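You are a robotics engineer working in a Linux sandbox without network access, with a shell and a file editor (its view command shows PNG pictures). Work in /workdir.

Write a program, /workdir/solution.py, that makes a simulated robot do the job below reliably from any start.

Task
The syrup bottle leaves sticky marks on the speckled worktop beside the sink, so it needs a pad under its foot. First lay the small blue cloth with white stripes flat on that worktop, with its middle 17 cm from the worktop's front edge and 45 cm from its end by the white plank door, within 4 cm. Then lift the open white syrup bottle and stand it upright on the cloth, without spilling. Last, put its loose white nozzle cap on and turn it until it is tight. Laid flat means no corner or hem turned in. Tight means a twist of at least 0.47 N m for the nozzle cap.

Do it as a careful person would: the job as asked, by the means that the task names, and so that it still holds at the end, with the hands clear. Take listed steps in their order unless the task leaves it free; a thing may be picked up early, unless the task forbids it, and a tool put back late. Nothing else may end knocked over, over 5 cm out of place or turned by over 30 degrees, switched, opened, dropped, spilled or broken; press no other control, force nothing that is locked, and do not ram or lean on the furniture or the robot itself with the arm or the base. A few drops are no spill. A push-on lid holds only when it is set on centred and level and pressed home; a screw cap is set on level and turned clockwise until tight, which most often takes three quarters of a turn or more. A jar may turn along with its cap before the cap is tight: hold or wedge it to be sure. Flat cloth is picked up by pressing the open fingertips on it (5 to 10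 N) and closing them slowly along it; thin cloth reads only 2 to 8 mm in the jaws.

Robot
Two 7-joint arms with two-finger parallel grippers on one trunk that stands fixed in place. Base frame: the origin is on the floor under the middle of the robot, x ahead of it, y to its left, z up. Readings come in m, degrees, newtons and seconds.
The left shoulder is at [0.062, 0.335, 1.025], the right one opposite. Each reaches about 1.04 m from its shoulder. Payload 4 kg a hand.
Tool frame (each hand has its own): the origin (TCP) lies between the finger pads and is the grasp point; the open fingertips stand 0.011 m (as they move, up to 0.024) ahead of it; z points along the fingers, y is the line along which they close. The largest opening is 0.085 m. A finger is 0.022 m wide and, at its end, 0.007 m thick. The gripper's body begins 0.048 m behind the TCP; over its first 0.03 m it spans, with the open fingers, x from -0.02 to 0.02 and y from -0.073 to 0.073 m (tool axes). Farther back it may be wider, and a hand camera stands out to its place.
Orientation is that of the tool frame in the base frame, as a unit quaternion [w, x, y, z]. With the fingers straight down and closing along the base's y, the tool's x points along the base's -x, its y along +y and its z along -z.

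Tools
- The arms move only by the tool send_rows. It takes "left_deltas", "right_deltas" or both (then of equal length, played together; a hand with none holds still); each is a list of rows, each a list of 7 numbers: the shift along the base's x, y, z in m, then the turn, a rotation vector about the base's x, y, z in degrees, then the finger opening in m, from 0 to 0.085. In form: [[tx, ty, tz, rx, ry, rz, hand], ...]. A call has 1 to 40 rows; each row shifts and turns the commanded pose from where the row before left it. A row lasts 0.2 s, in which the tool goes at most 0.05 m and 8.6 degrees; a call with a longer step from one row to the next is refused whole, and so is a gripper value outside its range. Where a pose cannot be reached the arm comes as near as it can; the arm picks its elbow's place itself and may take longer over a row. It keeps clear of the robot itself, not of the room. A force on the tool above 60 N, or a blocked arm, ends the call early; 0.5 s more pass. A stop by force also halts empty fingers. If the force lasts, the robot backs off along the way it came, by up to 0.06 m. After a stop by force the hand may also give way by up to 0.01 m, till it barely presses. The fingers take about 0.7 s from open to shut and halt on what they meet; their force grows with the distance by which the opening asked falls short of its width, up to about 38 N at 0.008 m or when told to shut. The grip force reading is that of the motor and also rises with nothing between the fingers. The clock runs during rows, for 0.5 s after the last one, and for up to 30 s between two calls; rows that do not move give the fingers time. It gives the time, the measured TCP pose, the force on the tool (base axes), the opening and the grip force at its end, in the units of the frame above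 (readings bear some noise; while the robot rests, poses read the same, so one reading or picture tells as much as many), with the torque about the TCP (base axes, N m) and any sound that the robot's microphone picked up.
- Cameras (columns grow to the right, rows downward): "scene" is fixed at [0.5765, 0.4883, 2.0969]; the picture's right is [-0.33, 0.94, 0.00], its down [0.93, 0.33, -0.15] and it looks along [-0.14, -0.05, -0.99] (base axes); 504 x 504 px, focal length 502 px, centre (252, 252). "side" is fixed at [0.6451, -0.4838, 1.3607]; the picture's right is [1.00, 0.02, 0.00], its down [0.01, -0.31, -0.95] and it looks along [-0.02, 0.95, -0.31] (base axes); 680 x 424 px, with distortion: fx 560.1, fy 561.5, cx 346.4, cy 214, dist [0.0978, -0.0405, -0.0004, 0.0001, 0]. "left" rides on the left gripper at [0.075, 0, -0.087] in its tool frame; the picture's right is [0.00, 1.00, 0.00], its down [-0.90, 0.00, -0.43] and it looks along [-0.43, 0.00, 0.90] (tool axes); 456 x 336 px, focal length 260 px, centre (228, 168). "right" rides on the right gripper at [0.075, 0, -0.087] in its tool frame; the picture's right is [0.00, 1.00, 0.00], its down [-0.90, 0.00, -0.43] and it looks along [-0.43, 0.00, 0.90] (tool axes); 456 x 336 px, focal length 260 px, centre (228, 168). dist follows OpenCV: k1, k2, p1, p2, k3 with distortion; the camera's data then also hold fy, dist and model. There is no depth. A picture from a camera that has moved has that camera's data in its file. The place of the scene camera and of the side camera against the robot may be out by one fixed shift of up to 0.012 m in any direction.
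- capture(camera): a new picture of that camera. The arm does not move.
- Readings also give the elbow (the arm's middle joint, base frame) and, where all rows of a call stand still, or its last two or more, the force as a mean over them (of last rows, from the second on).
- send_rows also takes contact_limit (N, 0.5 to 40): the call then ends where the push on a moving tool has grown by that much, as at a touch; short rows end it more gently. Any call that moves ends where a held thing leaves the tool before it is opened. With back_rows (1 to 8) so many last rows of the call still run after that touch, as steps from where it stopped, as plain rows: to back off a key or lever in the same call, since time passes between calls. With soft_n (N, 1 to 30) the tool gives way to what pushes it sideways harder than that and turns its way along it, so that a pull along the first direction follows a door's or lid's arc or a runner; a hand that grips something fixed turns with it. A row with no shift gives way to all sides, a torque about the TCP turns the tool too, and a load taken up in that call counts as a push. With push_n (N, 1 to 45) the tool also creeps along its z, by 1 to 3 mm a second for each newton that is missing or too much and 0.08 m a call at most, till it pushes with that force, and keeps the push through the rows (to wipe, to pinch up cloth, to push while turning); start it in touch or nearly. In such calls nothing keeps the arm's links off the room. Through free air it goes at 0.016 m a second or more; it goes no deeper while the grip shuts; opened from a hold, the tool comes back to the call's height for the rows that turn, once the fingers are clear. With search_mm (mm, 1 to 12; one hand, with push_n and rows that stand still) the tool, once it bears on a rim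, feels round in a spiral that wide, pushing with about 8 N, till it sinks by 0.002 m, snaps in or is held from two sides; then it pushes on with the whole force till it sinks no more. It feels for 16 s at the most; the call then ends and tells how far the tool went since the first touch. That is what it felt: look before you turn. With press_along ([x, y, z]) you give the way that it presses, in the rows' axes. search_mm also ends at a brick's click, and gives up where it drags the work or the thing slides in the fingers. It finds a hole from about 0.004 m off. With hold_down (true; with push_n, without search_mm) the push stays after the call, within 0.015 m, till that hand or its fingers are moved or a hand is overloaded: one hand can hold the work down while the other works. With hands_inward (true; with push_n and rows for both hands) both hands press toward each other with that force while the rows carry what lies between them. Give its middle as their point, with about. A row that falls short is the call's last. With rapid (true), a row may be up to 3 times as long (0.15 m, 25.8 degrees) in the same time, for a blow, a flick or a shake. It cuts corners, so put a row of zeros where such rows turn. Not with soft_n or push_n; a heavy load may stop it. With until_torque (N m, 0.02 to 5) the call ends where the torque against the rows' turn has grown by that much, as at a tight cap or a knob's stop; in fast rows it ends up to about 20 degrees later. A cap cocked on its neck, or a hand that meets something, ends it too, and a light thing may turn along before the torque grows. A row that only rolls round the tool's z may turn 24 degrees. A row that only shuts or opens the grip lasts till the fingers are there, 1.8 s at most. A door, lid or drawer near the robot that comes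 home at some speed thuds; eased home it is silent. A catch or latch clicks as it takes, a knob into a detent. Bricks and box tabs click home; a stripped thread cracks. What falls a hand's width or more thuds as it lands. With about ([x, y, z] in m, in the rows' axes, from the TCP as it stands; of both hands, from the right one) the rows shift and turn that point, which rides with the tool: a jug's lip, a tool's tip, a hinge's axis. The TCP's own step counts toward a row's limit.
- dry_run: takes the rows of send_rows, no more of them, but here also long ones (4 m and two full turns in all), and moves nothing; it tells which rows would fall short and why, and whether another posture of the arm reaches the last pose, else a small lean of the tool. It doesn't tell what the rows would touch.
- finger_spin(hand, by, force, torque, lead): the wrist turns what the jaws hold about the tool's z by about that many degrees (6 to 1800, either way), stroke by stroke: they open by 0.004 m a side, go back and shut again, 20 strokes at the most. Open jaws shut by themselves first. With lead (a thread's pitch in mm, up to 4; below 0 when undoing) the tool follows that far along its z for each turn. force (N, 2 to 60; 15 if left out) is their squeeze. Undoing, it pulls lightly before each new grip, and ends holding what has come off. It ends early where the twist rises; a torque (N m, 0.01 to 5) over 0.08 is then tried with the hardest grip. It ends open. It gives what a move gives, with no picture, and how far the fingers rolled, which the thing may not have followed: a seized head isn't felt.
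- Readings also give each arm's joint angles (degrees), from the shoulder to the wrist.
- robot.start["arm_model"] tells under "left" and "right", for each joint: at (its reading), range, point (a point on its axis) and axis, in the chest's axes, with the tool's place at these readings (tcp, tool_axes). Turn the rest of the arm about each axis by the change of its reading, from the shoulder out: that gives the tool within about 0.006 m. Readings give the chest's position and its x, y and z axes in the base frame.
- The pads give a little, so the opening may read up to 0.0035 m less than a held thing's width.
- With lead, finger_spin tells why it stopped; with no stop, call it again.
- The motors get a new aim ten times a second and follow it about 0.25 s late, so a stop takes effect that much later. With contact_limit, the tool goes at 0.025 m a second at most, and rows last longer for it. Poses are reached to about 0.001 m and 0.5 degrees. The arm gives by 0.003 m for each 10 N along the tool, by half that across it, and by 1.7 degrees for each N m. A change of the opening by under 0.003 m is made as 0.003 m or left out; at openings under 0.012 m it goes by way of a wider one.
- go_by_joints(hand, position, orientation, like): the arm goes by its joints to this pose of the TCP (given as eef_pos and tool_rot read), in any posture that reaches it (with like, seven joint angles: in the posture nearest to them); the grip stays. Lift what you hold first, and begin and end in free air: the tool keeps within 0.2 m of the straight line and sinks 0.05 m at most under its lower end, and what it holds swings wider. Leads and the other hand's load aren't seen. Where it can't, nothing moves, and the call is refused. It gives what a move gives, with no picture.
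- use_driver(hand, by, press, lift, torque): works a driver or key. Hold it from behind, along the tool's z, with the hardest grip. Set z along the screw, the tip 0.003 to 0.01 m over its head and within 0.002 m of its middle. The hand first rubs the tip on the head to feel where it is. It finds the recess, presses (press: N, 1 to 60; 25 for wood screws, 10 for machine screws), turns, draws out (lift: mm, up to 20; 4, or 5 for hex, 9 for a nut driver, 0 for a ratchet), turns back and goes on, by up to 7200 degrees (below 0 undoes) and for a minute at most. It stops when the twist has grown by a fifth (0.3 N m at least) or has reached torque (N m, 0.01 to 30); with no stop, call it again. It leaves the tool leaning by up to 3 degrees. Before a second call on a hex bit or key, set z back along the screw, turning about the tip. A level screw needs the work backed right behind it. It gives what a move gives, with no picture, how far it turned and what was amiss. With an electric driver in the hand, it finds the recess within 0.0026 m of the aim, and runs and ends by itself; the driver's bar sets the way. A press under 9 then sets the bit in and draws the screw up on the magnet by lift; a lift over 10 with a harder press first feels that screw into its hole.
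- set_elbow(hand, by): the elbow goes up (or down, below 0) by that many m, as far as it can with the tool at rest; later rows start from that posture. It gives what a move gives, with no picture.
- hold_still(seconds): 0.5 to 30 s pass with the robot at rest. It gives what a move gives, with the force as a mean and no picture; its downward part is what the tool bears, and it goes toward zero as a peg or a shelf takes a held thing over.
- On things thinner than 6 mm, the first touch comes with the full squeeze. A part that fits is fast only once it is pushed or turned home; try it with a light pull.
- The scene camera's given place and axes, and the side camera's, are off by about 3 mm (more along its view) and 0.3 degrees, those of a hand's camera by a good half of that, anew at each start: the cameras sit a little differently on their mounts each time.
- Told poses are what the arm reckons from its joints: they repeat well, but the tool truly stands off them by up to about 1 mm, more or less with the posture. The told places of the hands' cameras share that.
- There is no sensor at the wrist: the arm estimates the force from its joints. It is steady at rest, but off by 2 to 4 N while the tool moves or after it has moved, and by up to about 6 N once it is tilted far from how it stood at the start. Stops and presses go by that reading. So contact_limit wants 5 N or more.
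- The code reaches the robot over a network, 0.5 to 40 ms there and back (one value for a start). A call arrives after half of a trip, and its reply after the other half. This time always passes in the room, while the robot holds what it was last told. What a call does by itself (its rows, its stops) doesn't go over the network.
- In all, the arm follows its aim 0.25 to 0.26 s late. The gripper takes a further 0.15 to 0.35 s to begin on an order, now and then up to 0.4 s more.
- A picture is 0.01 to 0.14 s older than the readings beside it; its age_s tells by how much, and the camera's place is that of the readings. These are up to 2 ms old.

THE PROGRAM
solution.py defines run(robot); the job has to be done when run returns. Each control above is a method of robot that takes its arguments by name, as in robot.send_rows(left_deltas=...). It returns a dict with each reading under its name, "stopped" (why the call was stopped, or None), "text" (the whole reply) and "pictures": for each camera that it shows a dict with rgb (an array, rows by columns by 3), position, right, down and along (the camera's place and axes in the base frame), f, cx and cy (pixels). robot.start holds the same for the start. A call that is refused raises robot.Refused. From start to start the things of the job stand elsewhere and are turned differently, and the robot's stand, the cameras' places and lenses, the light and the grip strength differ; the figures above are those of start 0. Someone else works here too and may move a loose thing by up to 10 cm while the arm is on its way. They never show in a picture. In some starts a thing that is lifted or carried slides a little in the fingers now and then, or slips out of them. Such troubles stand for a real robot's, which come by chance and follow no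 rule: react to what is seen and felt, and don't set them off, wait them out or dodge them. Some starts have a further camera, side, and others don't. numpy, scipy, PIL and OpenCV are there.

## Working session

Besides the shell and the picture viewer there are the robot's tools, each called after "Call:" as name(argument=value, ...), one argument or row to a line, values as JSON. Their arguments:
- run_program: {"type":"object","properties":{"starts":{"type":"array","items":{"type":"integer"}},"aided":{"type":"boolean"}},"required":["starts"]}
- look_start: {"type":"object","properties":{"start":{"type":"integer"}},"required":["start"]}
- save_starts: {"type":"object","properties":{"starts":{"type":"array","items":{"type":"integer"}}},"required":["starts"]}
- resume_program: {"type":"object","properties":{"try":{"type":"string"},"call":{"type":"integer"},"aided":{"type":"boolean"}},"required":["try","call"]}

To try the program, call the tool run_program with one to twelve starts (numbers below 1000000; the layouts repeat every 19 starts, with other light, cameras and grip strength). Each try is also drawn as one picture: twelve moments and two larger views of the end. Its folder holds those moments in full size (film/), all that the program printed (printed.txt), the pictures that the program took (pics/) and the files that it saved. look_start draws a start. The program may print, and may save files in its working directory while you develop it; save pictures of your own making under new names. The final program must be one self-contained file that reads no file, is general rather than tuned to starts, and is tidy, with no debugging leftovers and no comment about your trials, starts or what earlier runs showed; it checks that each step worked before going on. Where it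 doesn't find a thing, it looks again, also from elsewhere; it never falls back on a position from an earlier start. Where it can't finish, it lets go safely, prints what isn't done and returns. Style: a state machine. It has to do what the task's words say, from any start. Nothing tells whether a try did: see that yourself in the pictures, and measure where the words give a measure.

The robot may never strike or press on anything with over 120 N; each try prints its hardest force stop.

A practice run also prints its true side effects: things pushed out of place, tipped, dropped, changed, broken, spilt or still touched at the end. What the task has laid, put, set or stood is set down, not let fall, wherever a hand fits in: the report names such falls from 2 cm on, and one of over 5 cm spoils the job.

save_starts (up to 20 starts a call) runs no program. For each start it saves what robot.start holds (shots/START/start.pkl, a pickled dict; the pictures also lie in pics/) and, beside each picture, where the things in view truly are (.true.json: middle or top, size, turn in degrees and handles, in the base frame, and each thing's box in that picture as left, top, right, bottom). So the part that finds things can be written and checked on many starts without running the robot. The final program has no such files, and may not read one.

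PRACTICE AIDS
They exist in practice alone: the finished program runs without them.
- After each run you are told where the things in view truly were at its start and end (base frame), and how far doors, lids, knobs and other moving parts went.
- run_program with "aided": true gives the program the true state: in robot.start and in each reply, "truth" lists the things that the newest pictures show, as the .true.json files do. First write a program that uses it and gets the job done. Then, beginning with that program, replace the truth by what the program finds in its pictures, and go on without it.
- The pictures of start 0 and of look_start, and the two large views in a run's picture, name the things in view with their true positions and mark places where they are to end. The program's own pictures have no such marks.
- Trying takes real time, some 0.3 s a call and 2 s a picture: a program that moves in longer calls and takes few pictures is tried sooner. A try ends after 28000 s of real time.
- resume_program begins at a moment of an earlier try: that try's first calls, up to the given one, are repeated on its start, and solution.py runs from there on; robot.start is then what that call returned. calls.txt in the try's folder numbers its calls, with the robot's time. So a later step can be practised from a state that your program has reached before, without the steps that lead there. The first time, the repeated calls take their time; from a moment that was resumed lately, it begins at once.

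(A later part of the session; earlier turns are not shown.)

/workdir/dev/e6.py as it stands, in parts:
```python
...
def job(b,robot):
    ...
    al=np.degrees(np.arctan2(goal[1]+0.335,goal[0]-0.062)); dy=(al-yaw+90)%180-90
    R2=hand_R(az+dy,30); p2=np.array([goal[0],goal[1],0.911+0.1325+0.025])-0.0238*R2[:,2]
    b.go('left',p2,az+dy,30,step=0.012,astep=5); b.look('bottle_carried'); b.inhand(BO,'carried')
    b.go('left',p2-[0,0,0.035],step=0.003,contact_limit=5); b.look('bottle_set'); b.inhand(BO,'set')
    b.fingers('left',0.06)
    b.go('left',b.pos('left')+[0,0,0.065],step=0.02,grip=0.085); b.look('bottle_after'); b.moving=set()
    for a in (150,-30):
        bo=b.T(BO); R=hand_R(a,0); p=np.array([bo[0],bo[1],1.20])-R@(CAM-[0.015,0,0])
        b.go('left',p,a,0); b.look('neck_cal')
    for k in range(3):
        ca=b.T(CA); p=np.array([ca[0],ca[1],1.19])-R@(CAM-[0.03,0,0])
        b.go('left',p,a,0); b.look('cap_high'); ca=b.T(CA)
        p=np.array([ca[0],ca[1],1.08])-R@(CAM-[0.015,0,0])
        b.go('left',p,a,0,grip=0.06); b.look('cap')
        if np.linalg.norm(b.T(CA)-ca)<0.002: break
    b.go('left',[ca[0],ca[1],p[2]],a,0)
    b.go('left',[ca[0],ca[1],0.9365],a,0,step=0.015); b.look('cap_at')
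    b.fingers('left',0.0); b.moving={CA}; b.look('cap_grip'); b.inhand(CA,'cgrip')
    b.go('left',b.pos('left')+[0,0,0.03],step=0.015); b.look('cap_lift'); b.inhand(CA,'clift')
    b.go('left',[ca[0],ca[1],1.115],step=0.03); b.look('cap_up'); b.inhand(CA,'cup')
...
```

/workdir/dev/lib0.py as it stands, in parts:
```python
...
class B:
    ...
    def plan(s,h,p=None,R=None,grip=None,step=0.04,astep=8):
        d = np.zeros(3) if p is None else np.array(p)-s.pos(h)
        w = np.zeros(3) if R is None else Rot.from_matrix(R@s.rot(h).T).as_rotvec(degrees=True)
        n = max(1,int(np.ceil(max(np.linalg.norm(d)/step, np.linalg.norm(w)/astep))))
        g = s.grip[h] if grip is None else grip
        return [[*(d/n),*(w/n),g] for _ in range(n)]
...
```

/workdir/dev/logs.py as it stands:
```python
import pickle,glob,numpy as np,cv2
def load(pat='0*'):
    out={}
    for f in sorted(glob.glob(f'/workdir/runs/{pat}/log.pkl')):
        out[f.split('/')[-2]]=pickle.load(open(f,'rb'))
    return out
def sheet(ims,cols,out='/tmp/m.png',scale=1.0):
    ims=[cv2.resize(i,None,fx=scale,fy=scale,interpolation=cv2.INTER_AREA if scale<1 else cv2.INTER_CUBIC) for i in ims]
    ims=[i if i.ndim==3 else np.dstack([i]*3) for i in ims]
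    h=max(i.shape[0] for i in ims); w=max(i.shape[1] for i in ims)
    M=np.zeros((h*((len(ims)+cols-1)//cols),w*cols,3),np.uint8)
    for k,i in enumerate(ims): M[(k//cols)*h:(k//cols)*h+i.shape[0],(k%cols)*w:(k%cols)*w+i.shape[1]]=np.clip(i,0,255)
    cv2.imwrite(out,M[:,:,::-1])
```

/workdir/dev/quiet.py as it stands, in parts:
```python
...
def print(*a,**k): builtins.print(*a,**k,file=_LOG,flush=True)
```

View /tmp/m.png

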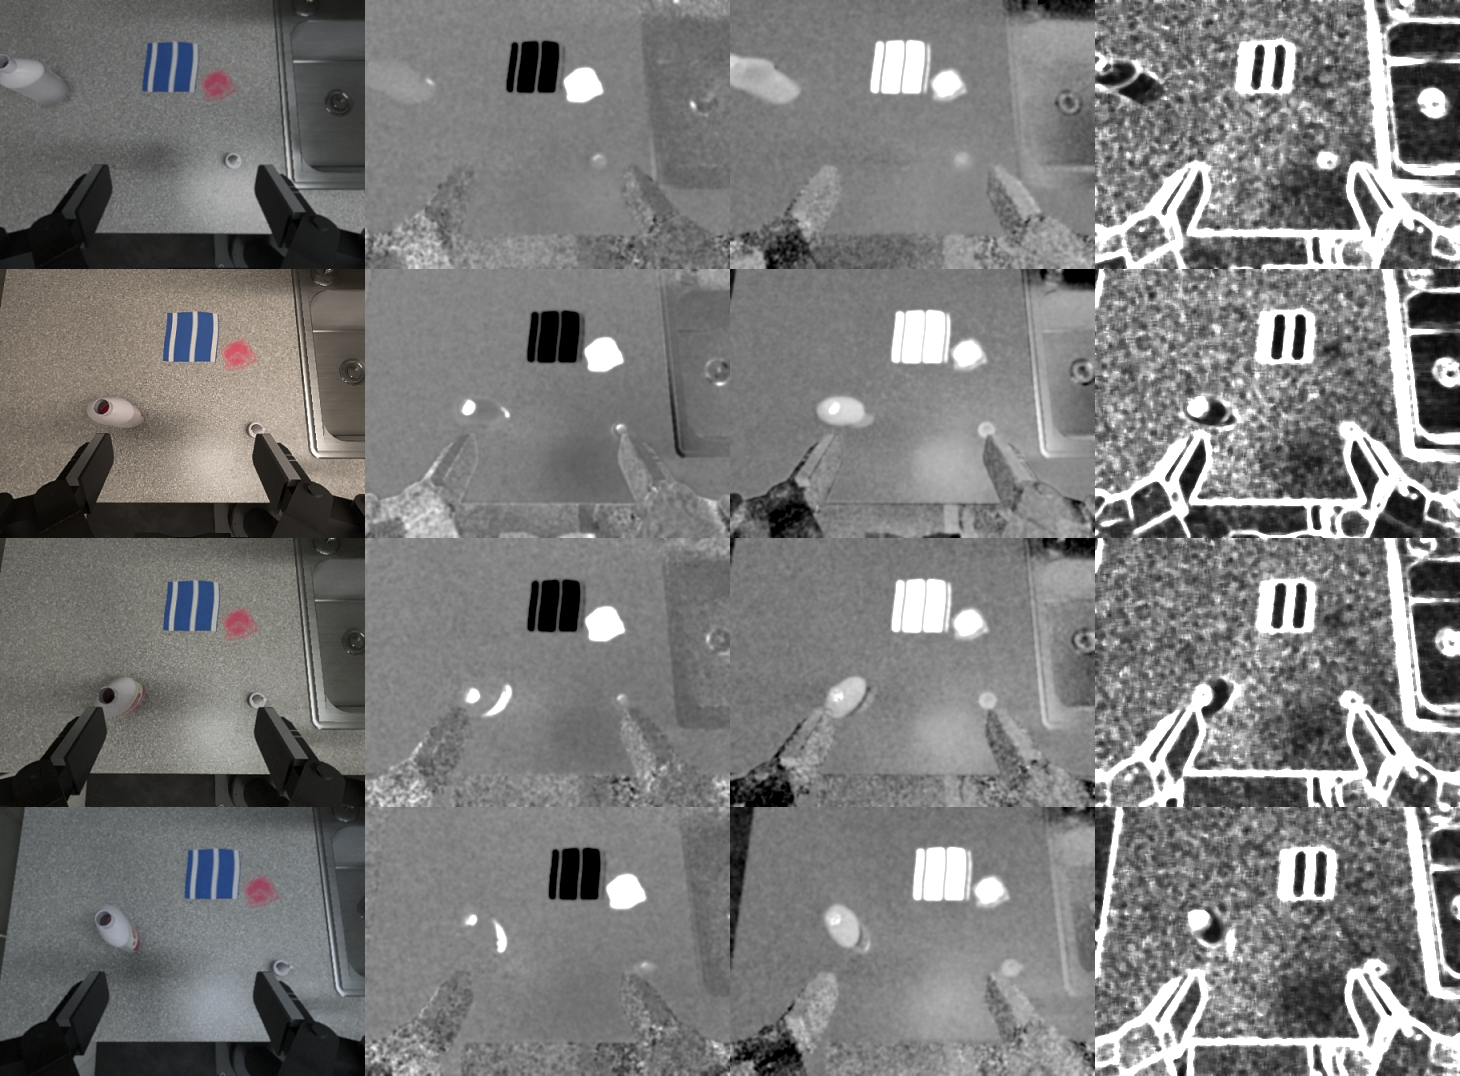

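```bash
cd /workdir/dev; cat > p1_head.py <<'EOF'
"""Lay the cloth, stand the syrup bottle on it and screw the nozzle cap on.

The left hand finds the things with its own camera and moves them; the right
hand holds the bottle while the cap is turned. Lengths are in m, angles in
degrees, places in the base frame.
"""
from collections import namedtuple

import cv2
import numpy as np
from scipy.spatial.transform import Rotation

# The job.
PAD_FROM_FRONT = 0.17
PAD_FROM_END = 0.45
PAD_TOLERANCE = 0.04
TIGHT_TWIST = 0.47

# The things.
USUAL_WORKTOP_HEIGHT = 0.9
WORKTOP_DEPTH = 0.6
WORKTOP_LENGTH = 0.71
CLOTH_SIDE = 0.125
CLOTH_THICKNESS = 0.001
BOTTLE_HEIGHT = 0.146
BOTTLE_HALF_AXES = np.array([0.0425, 0.0265])
SHOULDER_HEIGHT = 0.103
NECK_RADIUS = 0.0135
NECK_LENGTH = 0.0155
CAP_RADIUS = 0.017
CAP_HEIGHT = 0.06
SKIRT_HEIGHT = 0.02
RING_RADIUS = 0.0103
THREAD_PITCH_MM = 4

# The gripper.
WIDE_OPEN = 0.085
SHUT = 0.0


def unit(heading):
    return np.array([np.cos(np.radians(heading)), np.sin(np.radians(heading))])


def heading_of(vector):
    return float(np.degrees(np.arctan2(vector[1], vector[0])))


def turned(points, angle):
    c, s = unit(angle)
    return np.asarray(points) @ np.array([[c, s], [-s, c]])


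def wrapped(angle, period):
    return (angle + period / 2) % period - period / 2


def distance(a, b):
    return float(np.linalg.norm(np.subtract(a, b)))


def at(xy, z):
    return np.array([xy[0], xy[1], z])


def attitude(heading, tilt=0.0, roll=0.0):
    """Tool axes with the fingers tilted from straight down towards heading, the camera on the outer side."""
    return Rotation.from_euler("ZYX", [heading, -tilt, 180 + roll], degrees=True).as_matrix()


def finger_reach(opening):
    """How far the fingertips stand ahead of the TCP at this opening."""
    return float(np.interp(opening, [0.0, 0.03, 0.04, 0.06, 0.085], [0.0245, 0.0237, 0.023, 0.019, 0.011]))


EOF
cat > p2_vision.py <<'EOF'
# ---------------------------------------------------------------- vision

Cloth = namedtuple("Cloth", "middle outline whole flat")
Bottle = namedtuple("Bottle", "middle yaw")


def blurred(image, sigma):
    return cv2.GaussianBlur(image.astype(np.float32), (0, 0), sigma)


def ramp(values, low, high):
    return np.clip((values - low) / (high - low), 0, 1).astype(np.float32)


class Grid:
    """A square raster on a level plane; rows run along x, columns along y."""

    def __init__(self, middle, half_side, cell):
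        self.cell = cell
        self.half = int(round(half_side / cell))
        self.middle = np.array(middle[:2], float)
        steps = np.arange(-self.half, self.half + 1) * cell
        self.xy = self.middle + np.stack(np.meshgrid(steps, steps, indexing="ij"), -1)

    def place(self, row, column):
        return self.middle + (np.array([row, column], float).T - self.half) * self.cell

    def ring_mean(self, plan, inner, outer):
        """The mean of plan over a ring about each cell."""
        steps = np.arange(-int(outer / self.cell) - 2, int(outer / self.cell) + 3) * self.cell
        radius = np.hypot(*np.meshgrid(steps, steps))
        kernel = ramp(radius - outer, self.cell / 2, -self.cell / 2)
        if inner > 0:
            kernel *= ramp(radius - inner, -self.cell / 2, self.cell / 2)
        return cv2.filter2D(plan.astype(np.float32), -1, kernel / kernel.sum(), borderType=cv2.BORDER_CONSTANT)

    def peak(self, score):
        """The place and height of the highest score."""
        row, column = np.unravel_index(np.argmax(score), score.shape)
        return self.place(row, column), float(score[row, column])

    def peaks(self, score, least, apart, count=4):
        """The places of the highest scores, the best first."""
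        score, found = score.copy(), []
        while len(found) < count and score.max() > least:
            found.append(self.peak(score)[0])
            score[np.linalg.norm(self.xy - found[-1], axis=-1) < apart] = -np.inf
        return found


class View:
    """A hand camera's picture, its colours taken relative to the grey of the worktop."""

    def __init__(self, picture, tool_position, tool_axes, opening, mount_error):
        self.origin = np.array(picture["position"], float) + tool_axes @ mount_error
        self.axes = np.array([picture["right"], picture["down"], picture["along"]], float)
        self.focal, self.centre = picture["f"], np.array([picture["cx"], picture["cy"]]) - 0.5
        rgb = np.asarray(picture["rgb"], np.float32)
        self.clear = self._beside_fingers(rgb.shape[:2], tool_position, tool_axes, opening)

        green = rgb[..., 1]
        lit = (self.clear > 0) & (green > 0.5 * np.percentile(green, 75))
        self.light = green / np.median(green[lit])
        colour = np.log(blurred(rgb, 1.0) + 8)
        red, blue = colour[..., 0] - colour[..., 1], colour[..., 2] - colour[..., 1]
        red, blue = red - np.median(red[lit]), blue - np.median(blue[lit])
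        self.red = ramp(red, 0.05, 0.45)
        self.blue = ramp(np.minimum(blue, -red), 0.05, 0.2) * self.clear
        # The white plastic is a shade more violet than the worktop, its sheen and the steel sink.
        self.plastic = (ramp(blue + red, 0.015, 0.04) * ramp(blue - red, -0.04, -0.005) * ramp(red, -0.05, -0.02)
                        * ramp(blurred(self.light, 1.0), 0.15, 0.3) * self.clear)

    def _beside_fingers(self, shape, tool_position, tool_axes, opening):
        clear = np.ones(shape, np.float32)
        inner, tip = opening / 2, finger_reach(opening)
        pad = [(x, inner + y, tip + z) for x in (-0.013, 0.013) for y in (-0.002, 0.012) for z in (0.002, -0.04)]
        link = [(x, y, z) for x in (-0.021, 0.021)
                for y, z in ((inner - 0.003, tip - 0.03), (inner + 0.022, tip - 0.03), (0.075, -0.05), (0.02, -0.06))]
        for side in (-1, 1):
            for part in (pad, link):
                pixels = self.project(tool_position + np.array(part) * [1, side, 1] @ tool_axes.T)
                cv2.fillConvexPoly(clear, cv2.convexHull(pixels.astype(np.int32)), 0.0)
        return clear

    def project(self, points):
        local = (points - self.origin) @ self.axes.T
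        return (self.centre + self.focal * local[..., :2] / np.maximum(local[..., 2:], 1e-3)).astype(np.float32)

    def sample(self, image, xy, z):
        """The picture's values at an array of places on the level plane z; 0 outside the picture."""
        points = np.concatenate([xy, np.full(xy.shape[:-1] + (1,), z)], -1)
        return cv2.remap(image, self.project(points), None, cv2.INTER_LINEAR)


class Worktop:
    """The worktop, by its height and the corner where its front edge meets its end by the door."""

    def __init__(self, corner, inward, height):
        self.corner, self.height = corner, height
        self.axes = np.array([unit(inward), unit(inward - 90)])

    def place(self, from_front, from_end):
        return self.corner + np.array([from_front, from_end]) @ self.axes

    def holds(self, xy, margin=0.0):
        local = (xy - self.corner) @ self.axes.T
        return np.all((local > margin) & (local < np.array([WORKTOP_DEPTH, WORKTOP_LENGTH]) - margin), axis=-1)

    def grid(self, cell):
        return Grid(self.place(WORKTOP_DEPTH / 2, WORKTOP_LENGTH / 2), 0.42, cell)


def find_height(first, second):
    """The height at which the speckle agrees in two views from the same attitude, or None."""
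    grid = Grid((first.origin + second.origin) / 2 + 0.2 * first.axes[2], 0.15, 0.002)
    speckles = [np.clip(blurred(view.light, 0.8) - blurred(view.light, 2.5), -0.05, 0.05)
                * cv2.erode(view.clear, np.ones((9, 9))) for view in (first, second)]

    def agreement(z):
        a, b = first.sample(speckles[0], grid.xy, z), second.sample(speckles[1], grid.xy, z)
        return (a * b).sum() / (np.sqrt((a * a).sum() * (b * b).sum()) + 1e-9)

    height = max(USUAL_WORKTOP_HEIGHT + np.arange(-0.1, 0.1, 0.001), key=agreement)
    return float(height) if agreement(height) > 0.3 else None


def find_worktop(views, height):
    """Fit the front edge and the end as two square lines between bright worktop and the dark beyond."""
    grid = Grid(np.mean([view.origin for view in views], axis=0), 0.55, 0.003)
    points = []
    for view in views:
        light = blurred(np.log(np.maximum(view.sample(view.light, grid.xy, height), 0) + 0.15), 1.0)
        clear = cv2.erode(view.sample(view.clear, grid.xy, height), np.ones((9, 9))) > 0.99
        slope = np.stack(np.gradient(light), -1)
        steep = clear & (np.linalg.norm(slope, axis=-1) > 0.04)
        points.append(np.hstack([grid.xy[steep], slope[steep]]))
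    points = np.vstack(points)

    def best_line(inward):
        """The outermost long step up in brightness along inward: its offset and strength."""
        bins = np.arange(-1.5, 1.5, 0.002)
        steps = np.histogram(points[:, :2] @ unit(inward), bins, weights=points[:, 2:] @ unit(inward))[0]
        steps = np.convolve(steps, [1, 2, 3, 2, 1], "same") / 3 * grid.cell
        return bins[np.argmax(steps)] + 0.001, steps.max()

    inward = max(np.arange(-20, 20.1, 0.25), key=lambda a: best_line(a)[1] + best_line(a - 90)[1])
    (front, front_strength), (end, end_strength) = best_line(inward), best_line(inward - 90)
    if min(front_strength, end_strength) < 0.06:
        return None
    return Worktop(front * unit(inward) + end * unit(inward - 90), inward, height)


def find_cloth(view, worktop):
    """The blue patch on the worktop, or None."""
    grid = worktop.grid(0.0015)
    blue = ((view.sample(view.blue, grid.xy, worktop.height) > 0.4) & worktop.holds(grid.xy)).astype(np.uint8)
    count, labels = cv2.connectedComponents(cv2.dilate(blue, np.ones((17, 17), np.uint8)))
    areas = np.bincount(labels[blue > 0], minlength=count) * grid.cell ** 2
    if areas.max() < 0.1 * CLOTH_SIDE ** 2:
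        return None
    hull = cv2.convexHull(grid.xy[(labels == areas.argmax()) & (blue > 0)].astype(np.float32))
    box = cv2.minAreaRect(hull)
    middle, outline = np.array(box[0]), cv2.boxPoints(box).astype(float)
    around = middle + (hull.reshape(1, -1, 2) - middle) * 1.1
    whole = view.sample(view.clear, around, worktop.height).min() > 0.99
    corner_gap = max(-cv2.pointPolygonTest(hull, tuple(corner), True) for corner in outline)
    flat = min(box[1]) > 0.87 * CLOTH_SIDE and corner_gap < 0.015
    return Cloth(middle, outline, bool(whole), bool(flat))


def spot_bottles(view, worktop):
    """Places where a patch of plastic as large as the bottle's shoulder shows."""
    grid = worktop.grid(0.004)
    shoulder = grid.ring_mean(view.sample(view.plastic, grid.xy, worktop.height + SHOULDER_HEIGHT), 0.012, 0.03)
    light = view.sample(view.light + 1 - view.clear, grid.xy, worktop.height + BOTTLE_HEIGHT)
    mouth = ramp(grid.ring_mean(light, 0.014, 0.022) - grid.ring_mean(light, 0, 0.01), 0, 0.6)
    return grid.peaks(shoulder * (1 + mouth) * worktop.holds(grid.xy), 0.45, 0.07)


def spot_caps(view, worktop):
    """Places where a lone patch of plastic as large as the cap shows."""
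    grid = worktop.grid(0.002)
    plastic = view.sample(view.plastic, grid.xy, worktop.height + SKIRT_HEIGHT)
    score = grid.ring_mean(plastic, 0, CAP_RADIUS) - 1.5 * grid.ring_mean(plastic, 0.026, 0.036)
    return grid.peaks(score * worktop.holds(grid.xy), 0.2, 0.04)


def fit_bottle(view, near, foot, within):
    """The upright open bottle seen from above, by its dark mouth and oval shoulder, or None."""
    grid = Grid(near, within + 0.03, 0.001)
    top = foot + BOTTLE_HEIGHT
    light = view.sample(view.light + 1 - view.clear, grid.xy, top)
    inside, around = grid.ring_mean(light, 0, 0.011), grid.ring_mean(light, 0.0125, 0.02)
    plastic = grid.ring_mean(view.sample(view.plastic, grid.xy, top), 0.014, 0.02)
    score = (around - inside) / (around + 0.1) * plastic
    middle, strength = grid.peak(score * (np.linalg.norm(grid.xy - near, axis=-1) < within))
    if strength < 0.2:
        return None

    grid = Grid(middle, 0.02, 0.0002)
    light = np.sqrt(view.sample(view.light, grid.xy, top))
    rim = grid.ring_mean(light, NECK_RADIUS - 0.001, NECK_RADIUS + 0.0003)
    rim -= grid.ring_mean(light, NECK_RADIUS - 0.0028, NECK_RADIUS - 0.0015)
    middle, _ = grid.peak(rim * (np.linalg.norm(grid.xy - middle, axis=-1) < 0.005))

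    circle = unit(np.arange(0, 360, 5)).T
    yaws = np.arange(-90, 90, 1.0)

    def on_oval(image, growth):
        ovals = np.array([turned(circle * (BOTTLE_HALF_AXES + growth), yaw) for yaw in yaws])
        return view.sample(image, middle + ovals, foot + SHOULDER_HEIGHT)

    seen = on_oval(view.clear, 0.004)
    plastic = np.mean([on_oval(view.plastic, -gap) - on_oval(view.plastic, gap) for gap in (0.002, 0.004)], axis=0)
    edge = np.minimum(np.abs(on_oval(view.light, -0.001) - on_oval(view.light, 0.001)), 0.25)
    fit = ((plastic + 2 * edge) * seen).mean(axis=1)
    return Bottle(middle, float(yaws[fit.argmax()])) if fit.max() > 0.25 else None


def fit_cap(view, near, foot, within):
    """The middle of the upright cap seen from above, by its round top with the red ring, or None."""
    top = foot + SKIRT_HEIGHT
    grid = Grid(near, within + 0.03, 0.0005)
    plastic = view.sample(view.plastic, grid.xy, top)
    ring = grid.ring_mean(view.sample(view.red, grid.xy, top), RING_RADIUS - 0.001, RING_RADIUS + 0.001)
    rim = grid.ring_mean(plastic, 0.0135, CAP_RADIUS - 0.0005) - grid.ring_mean(plastic, CAP_RADIUS + 0.002, 0.024)
    middle, strength = grid.peak(np.maximum(rim, 0) * ring * (np.linalg.norm(grid.xy - near, axis=-1) < within))
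    if strength < 0.03:
        return None
    return fit_ring(view, middle, top, 0.003)[0]


def fit_ring(view, near, z, within):
    """The middle of the cap's dark red ring on the level plane z, and how clearly it shows."""
    grid = Grid(near, within + 0.015, 0.0002)
    red, light = view.sample(view.red, grid.xy, z), np.log(view.sample(view.light, grid.xy, z) + 0.1)
    inner, outer = RING_RADIUS - 0.0008, RING_RADIUS + 0.0008
    score = grid.ring_mean(red - light, inner, outer) - grid.ring_mean(red - light, outer + 0.0006, outer + 0.0022)
    return grid.peak(score * (np.linalg.norm(grid.xy - near, axis=-1) < within))


EOF
cat > vis.py <<'EOF'
exec(open('/workdir/dev/p1_head.py').read()+open('/workdir/dev/p2_vision.py').read())
from logs import *
np.set_printoptions(precision=1,suppress=True,linewidth=170)
def mk(e):
    s=e['state']; h=e['cam']; w,x,y,z=s[h+'_tool_rot']
    return View(e['pic'],np.array(s[h+'_eef_pos']),Rotation.from_quat([x,y,z,w]).as_matrix(),s[h+'_gripper_width'],np.zeros(3))
def get(log,tag): return [e for e in log if e['tag']==tag]
def T(e,k): return np.array(e['truth'][k]['centre'][:2])
CL,BO,CA='dish cloth','syrup bottle','nozzle cap'
def mm(v): return None if v is None else (np.array(v)*1000).round(1).tolist()
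def truetop(log):
    t=log[0]['truth']['left counter worktop']['top']; return Worktop(np.array([t[0]-0.298,t[1]+0.348]),0,0.91)
EOF
cat > t1.py <<'EOF'
from vis import *
L=load('00[78]*')
for r,log in L.items():
    v1,v2=mk(get(log,'survey1')[0]),mk(get(log,'survey2')[0]); tw=truetop(log)
    w=find_worktop([v1,v2],0.91)
    out=[r[9:], 'top',mm(w.corner-tw.corner),round(heading_of(w.axes[0]),2)]
    for tag in('cloth','cloth_after'):
        e=get(log,tag)[0]; c=find_cloth(mk(e),tw); out+=[mm(c.middle-T(e,CL)),int(c.whole),int(c.flat)]
    for tag in('survey1','survey2','survey3'):
        for e in get(log,tag):
            v=mk(e); out+=['|',[int(distance(p,T(e,BO))*1000) for p in spot_bottles(v,tw)],[int(distance(p,T(e,CA))*1000) for p in spot_caps(v,tw)]]
    print(*out)
EOF
time python3 t1.py
```

```text
1 top [-12.8, 4.2] 0.25 [-0.5, 1.0] 1 0 [-0.1, 0.3] 1 0 | [8] [321, 265] | [] [299, 190]
2 top [-13.0, 5.0] 0.0 [1.3, 6.7] 1 1 [0.5, 6.3] 1 1 | [4] [510, 505, 457, 418] | [5, 69] [2, 410, 558, 538]
3 top [-15.0, 3.0] 0.0 [0.7, 5.2] 1 0 [0.7, 3.0] 1 0 | [4] [487, 429, 482] | [8] [3, 475, 502, 515]
4 top [-11.0, 7.0] 0.0 [3.2, 5.2] 1 1 [2.9, 5.9] 1 1 | [6] [330, 377] | [2] [335, 427, 254, 6]
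5 top [-13.0, 7.0] 0.0 [1.6, 2.8] 1 0 [0.5, 2.5] 1 0 | [7] [411, 471, 418] | [3] [3, 526, 455, 409]
6 top [-11.0, 5.0] 0.0 [-0.0, 2.3] 1 0 [-1.5, 0.7] 1 0 | [7, 125] [269, 300] | [227] [291, 189, 285]
10 top [-11.0, 1.0] 0.0 [0.4, 4.2] 1 1 [0.0, 4.0] 1 1 | [7] [391, 366] | [1] [7, 434, 439, 467] | [10] [4, 461, 472, 225]
11 top [-11.0, 7.0] 0.0 [2.2, 9.0] 1 1 [2.0, 7.9] 1 1 | [5] [438, 398] | [1] [2, 429, 500, 190] | [18] [0, 480, 452, 492]
12 top [-9.0, 7.0] 0.0 [1.0, 0.6] 1 1 [0.7, 2.0] 1 1 | [8] [374, 394, 339] | [4] [341, 6, 444] | [14, 85] [1, 339, 451, 431]
13 top [-15.0, 5.0] 0.0 [-1.0, 9.7] 1 1 [-1.2, 9.3] 1 1 | [7] [231, 267] | [1] [286, 293, 7, 263] | [1] [5, 375, 313, 355]
14 top [-6.2, 4.7] -0.75 [-1.0, 4.5] 1 1 [-0.3, 3.3] 1 1 | [271] [] | [9] [13, 347, 185, 262] | [28, 454] [3, 328, 422, 383]
15 top [-13.0, 3.0] 0.0 [-1.1, -0.8] 1 1 [-1.1, -0.3] 1 1 | [3] [359, 413, 151] | [2, 364] [2, 479, 404, 457] | [] [4]
16 top [-13.0, 3.0] 0.0 [0.5, 9.0] 1 1 [1.3, 7.0] 1 1 | [12] [303, 341] | [3] [8, 352, 403, 357] | [3] [2, 453, 379, 188]
17 top [-11.8, 6.2] -0.5 [0.2, 7.0] 1 1 [-0.3, 7.7] 1 1 | [] [] | [4] [11, 381, 366, 405] | [13] [4, 390, 415, 228]
18 top [-13.0, 1.0] 0.0 [-0.3, 6.8] 1 1 [-1.0, 6.4] 1 1 | [] [] | [3] [2, 305, 290, 327] | [8] [4, 376, 328, 319]
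7 top [-11.0, 1.0] 0.0 [1.5, 8.0] 1 1 [0.5, 1.6] 1 0 | [3] [303, 345, 342] | [1] [3, 366, 403, 186] | [3] [2, 378, 421, 185]
8 top [-9.2, 5.6] -0.25 [0.5, -0.1] 1 0 [0.0, 0.3] 1 0 | [3] [237, 299] | [3] [355, 268, 5, 300] | [7] [1, 268, 387]
9 top [-15.0, 5.0] 0.0 [0.5, 11.2] 1 1 [0.7, 10.5] 1 1 | [] [] | [2] [5, 312, 189, 267] | [6] [3, 386, 341, 186]
real	0m6.741s
user	0m6.336s
sys	0m0.642s
```

```bash
cd /workdir/dev; python3 - <<'EOF'
s=open('p2_vision.py').read()
s=s.replace("self.blue = ramp(np.minimum(blue, -red), 0.05, 0.2) * self.clear","self.blue = np.minimum(blue, -red) * ramp(blurred(self.light, 1.0), 0.1, 0.2) * self.clear")
a=s.index("    blue = ((view.sample(view.blue"); b=s.index("    box = cv2.minAreaRect(hull)")
s=s[:a]+'''    blue = view.sample(view.blue, grid.xy, worktop.height) * worktop.holds(grid.xy)
    count, labels = cv2.connectedComponents(cv2.dilate((blue > 0.15).astype(np.uint8), np.ones((27, 27), np.uint8)))
    areas = np.bincount(labels[blue > 0.15], minlength=count) * grid.cell ** 2
    if areas.max() < 0.1 * CLOTH_SIDE ** 2:
        return None
    # The thin hem beyond the outer stripe shows only faintly.
    faint = (blue > 0.035) & (blue > 0.4 * cv2.dilate(blue, np.ones((5, 5))))
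    hull = cv2.convexHull(grid.xy[faint & (labels == areas.argmax())].astype(np.float32))
'''+s[b:]
a=s.index("def spot_bottles"); b=s.index("def fit_bottle")
s=s[:a]+'''def spot(views, worktop, likeness, height, apart):
    """The places on the worktop where the views agree best on a thing, the best first."""
    grid = worktop.grid(0.003)
    total = weight = 0.0
    for view in views:
        seen = grid.ring_mean(view.sample(view.clear, grid.xy, worktop.height + height), 0, 0.02) ** 2
        total, weight = total + seen * likeness(view, grid, worktop.height), weight + seen
    return grid.peaks(total / np.maximum(weight, 0.7) * worktop.holds(grid.xy), 0.2, apart)


def bottle_likeness(view, grid, floor):
    """High where a patch of plastic as large as the shoulder shows, the more so about a dark mouth."""
    shoulder = grid.ring_mean(view.sample(view.plastic, grid.xy, floor + SHOULDER_HEIGHT), 0.012, 0.03)
    light = view.sample(view.light + 1 - view.clear, grid.xy, floor + BOTTLE_HEIGHT)
    mouth = ramp(grid.ring_mean(light, 0.014, 0.022) - grid.ring_mean(light, 0, 0.01), 0, 0.6)
    return shoulder * (1 + mouth) / 2


def cap_likeness(view, grid, floor):
    """High where a lone patch of plastic as large as the cap shows."""
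    plastic = view.sample(view.plastic, grid.xy, floor + SKIRT_HEIGHT)
    return grid.ring_mean(plastic, 0, CAP_RADIUS) - 2 * grid.ring_mean(plastic, 0.026, 0.045)


'''+s[b:]
open('p2_vision.py','w').write(s)
EOF
cat > t1.py <<'EOF'
from vis import *
L=load('00[78]*')
for r,log in L.items():
    tw=truetop(log); out=[r[9:]]
    for tag in('cloth','cloth_after'):
        e=get(log,tag)[0]; c=find_cloth(mk(e),tw); out+=[mm(c.middle-T(e,CL)),int(c.flat)]
    es=[e for e in log if e['tag'].startswith('survey')]; vs=[mk(e) for e in es]; e=es[-1]
    out+=['|',[int(distance(p,T(e,BO))*1000) for p in spot(vs,tw,bottle_likeness,0.1,0.07)],[int(distance(p,T(e,CA))*1000) for p in spot(vs,tw,cap_likeness,0.02,0.04)]]
    for tag,foot in(('bottle',0.91),('neck_cal',0.911),('neck',0.911)):
        for e in get(log,tag):
            b=fit_bottle(mk(e),T(e,BO)+[0.02,0.01],foot,0.06)
            out+=[tag[0],None] if b is None else [tag[0],mm(b.middle-T(e,BO)),int(wrapped(b.yaw-e['truth'][BO]['yaw'],180))]
    for tag in('cap_high','cap'):
        e=get(log,tag)[0]; c=fit_cap(mk(e),T(e,CA)+[0.01,0.02],0.91,0.05); out+=['c',None if c is None else mm(c-T(e,CA))]
    print(*[str(o).replace(' ','') for o in out])
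EOF
time python3 t1.py
```

```text
1 [-1.0,-0.0] 1 [0.4,-0.6] 1 | [6] [320,192] b [-2.0,-0.8] -1 n [-0.4,-1.4] 1 n [-1.2,1.0] 0 n [-0.2,0.4] 0 c [0.6,0.3] c [0.5,0.3]
2 [1.2,-0.0] 1 [0.2,-1.4] 1 | [2,73] [2,192] b [1.0,-0.4] -1 n [0.2,0.2] 3 n [-0.4,-0.4] -1 n [-0.8,0.2] -2 c [0.6,-0.7] c [0.2,-0.5]
3 [0.6,2.0] 1 [-0.0,1.5] 1 | [4] [2,193,253] b [-2.0,0.8] 0 n [-1.0,-2.6] 0 n [1.4,1.0] 1 n [0.2,1.6] -1 c [1.7,1.3] c [2.2,1.3]
4 [2.6,-2.5] 1 [2.7,-2.0] 1 | [1] [371,257,189,17] b [0.8,-1.6] -4 n [-0.4,-0.2] 0 n [0.8,-2.2] 1 n [1.4,-2.2] 0 c [1.9,-2.5] c [2.0,-2.0]
5 [1.6,1.3] 1 [0.4,1.1] 1 | [2] [5] b [-0.4,1.0] -1 n [-1.4,0.2] 1 n [0.6,1.4] 0 n [1.2,1.0] 1 c [2.2,1.0] c [2.2,0.6]
6 [0.7,-0.1] 1 [-1.0,-0.9] 1 | [5,227] [300,281,188] b [-1.2,-0.6] -1 n [2.6,-1.0] 0 n [-0.6,1.2] 1 n [-1.2,1.4] -1 c [0.1,0.8] c [0.2,0.8]
10 [0.8,-3.0] 1 [0.7,-3.5] 1 | [4] [5] b [-0.6,-2.6] 0 n [2.6,-1.2] -1 n [-2.8,-0.8] -2 n [-2.0,-0.8] -2 c [-1.3,-1.5] c [-1.1,-1.0]
11 [2.4,1.2] 1 [1.9,-0.2] 1 | [3] [1,188,262] b [-1.2,1.6] 0 n [-1.8,0.6] 0 n [0.6,1.2] 2 n [0.4,0.8] 0 c [2.2,0.5] c [1.9,1.2]
12 [1.1,-0.1] 1 [-0.0,1.2] 1 | [4] [2,342] b [-0.2,0.0] 1 n [0.6,1.0] 2 n [-0.4,1.6] 0 n [-0.4,0.4] -1 c [1.4,0.5] c [1.5,-0.4]
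13 [-1.1,1.4] 1 [-1.0,0.9] 1 | [1] [5] b [-1.8,0.6] -1 n [-1.0,0.0] 0 n [-0.2,1.6] -1 n [0.4,1.0] 1 c [1.2,1.8] c [1.6,1.0]
14 [-0.3,-3.9] 1 [-0.5,-3.7] 1 | [7,457] [4,326,185,265] b [-0.4,-4.0] -1 n [1.8,0.8] -1 n [-2.0,-3.6] 2 n [-2.2,-2.2] -1 c [-1.1,-2.7] c [-0.8,-3.0]
15 [-0.4,-1.6] 1 [-1.0,-1.4] 1 | [2] [2,410] b [-1.2,-0.8] 0 n [-0.2,0.0] 0 n [-1.6,-0.4] 0 n [-0.8,0.2] 0 c [-0.4,-0.7] c [-0.1,-0.5]
16 [1.2,0.7] 1 [0.7,0.2] 1 | [2] [2,188,224,264] b [0.0,0.6] 2 n [-0.6,-0.6] 2 n [0.6,0.8] 3 n [0.8,0.8] -1 c [0.9,0.3] c [1.7,1.0]
17 [-0.0,-0.0] 1 [-1.0,-0.5] 1 | [7] [5,182,233] b [-2.2,-0.8] 0 n [-0.8,-0.6] 0 n [0.2,0.2] 0 n [0.2,-0.6] 0 c [0.9,0.0] c [1.9,-0.7]
18 [-1.0,-1.3] 1 [-1.5,-1.6] 1 | [6] [2,180] b [0.4,-0.2] -1 n [1.0,0.4] 2 n [-1.6,1.2] 2 n [-1.6,1.2] -2 c [-1.6,0.6] c [-0.8,0.7]
7 [1.4,0.7] 1 [0.7,0.2] 1 | [2] [2] b [-1.0,0.2] 1 n [0.6,-1.8] 1 n [0.2,2.0] -1 n [-0.2,1.0] 0 c [0.7,1.0] c [0.9,1.5]
8 [0.4,-0.9] 1 [0.7,-1.5] 1 | [5] [2,267] b [0.6,0.0] 0 n [0.8,0.0] 0 n [-2.4,0.4] 1 n [-1.6,1.0] 0 c [-0.5,0.0] c [-0.5,0.5]
9 [0.9,3.1] 1 [0.7,2.8] 1 | [4] [5,188,265] b [-1.4,3.0] 2 n [-1.0,-1.6] -1 n [0.8,3.0] 1 n [1.0,3.0] 1 c [2.4,2.5] c [2.5,2.5]
real	0m8.099s
user	0m7.981s
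sys	0m0.404s
```

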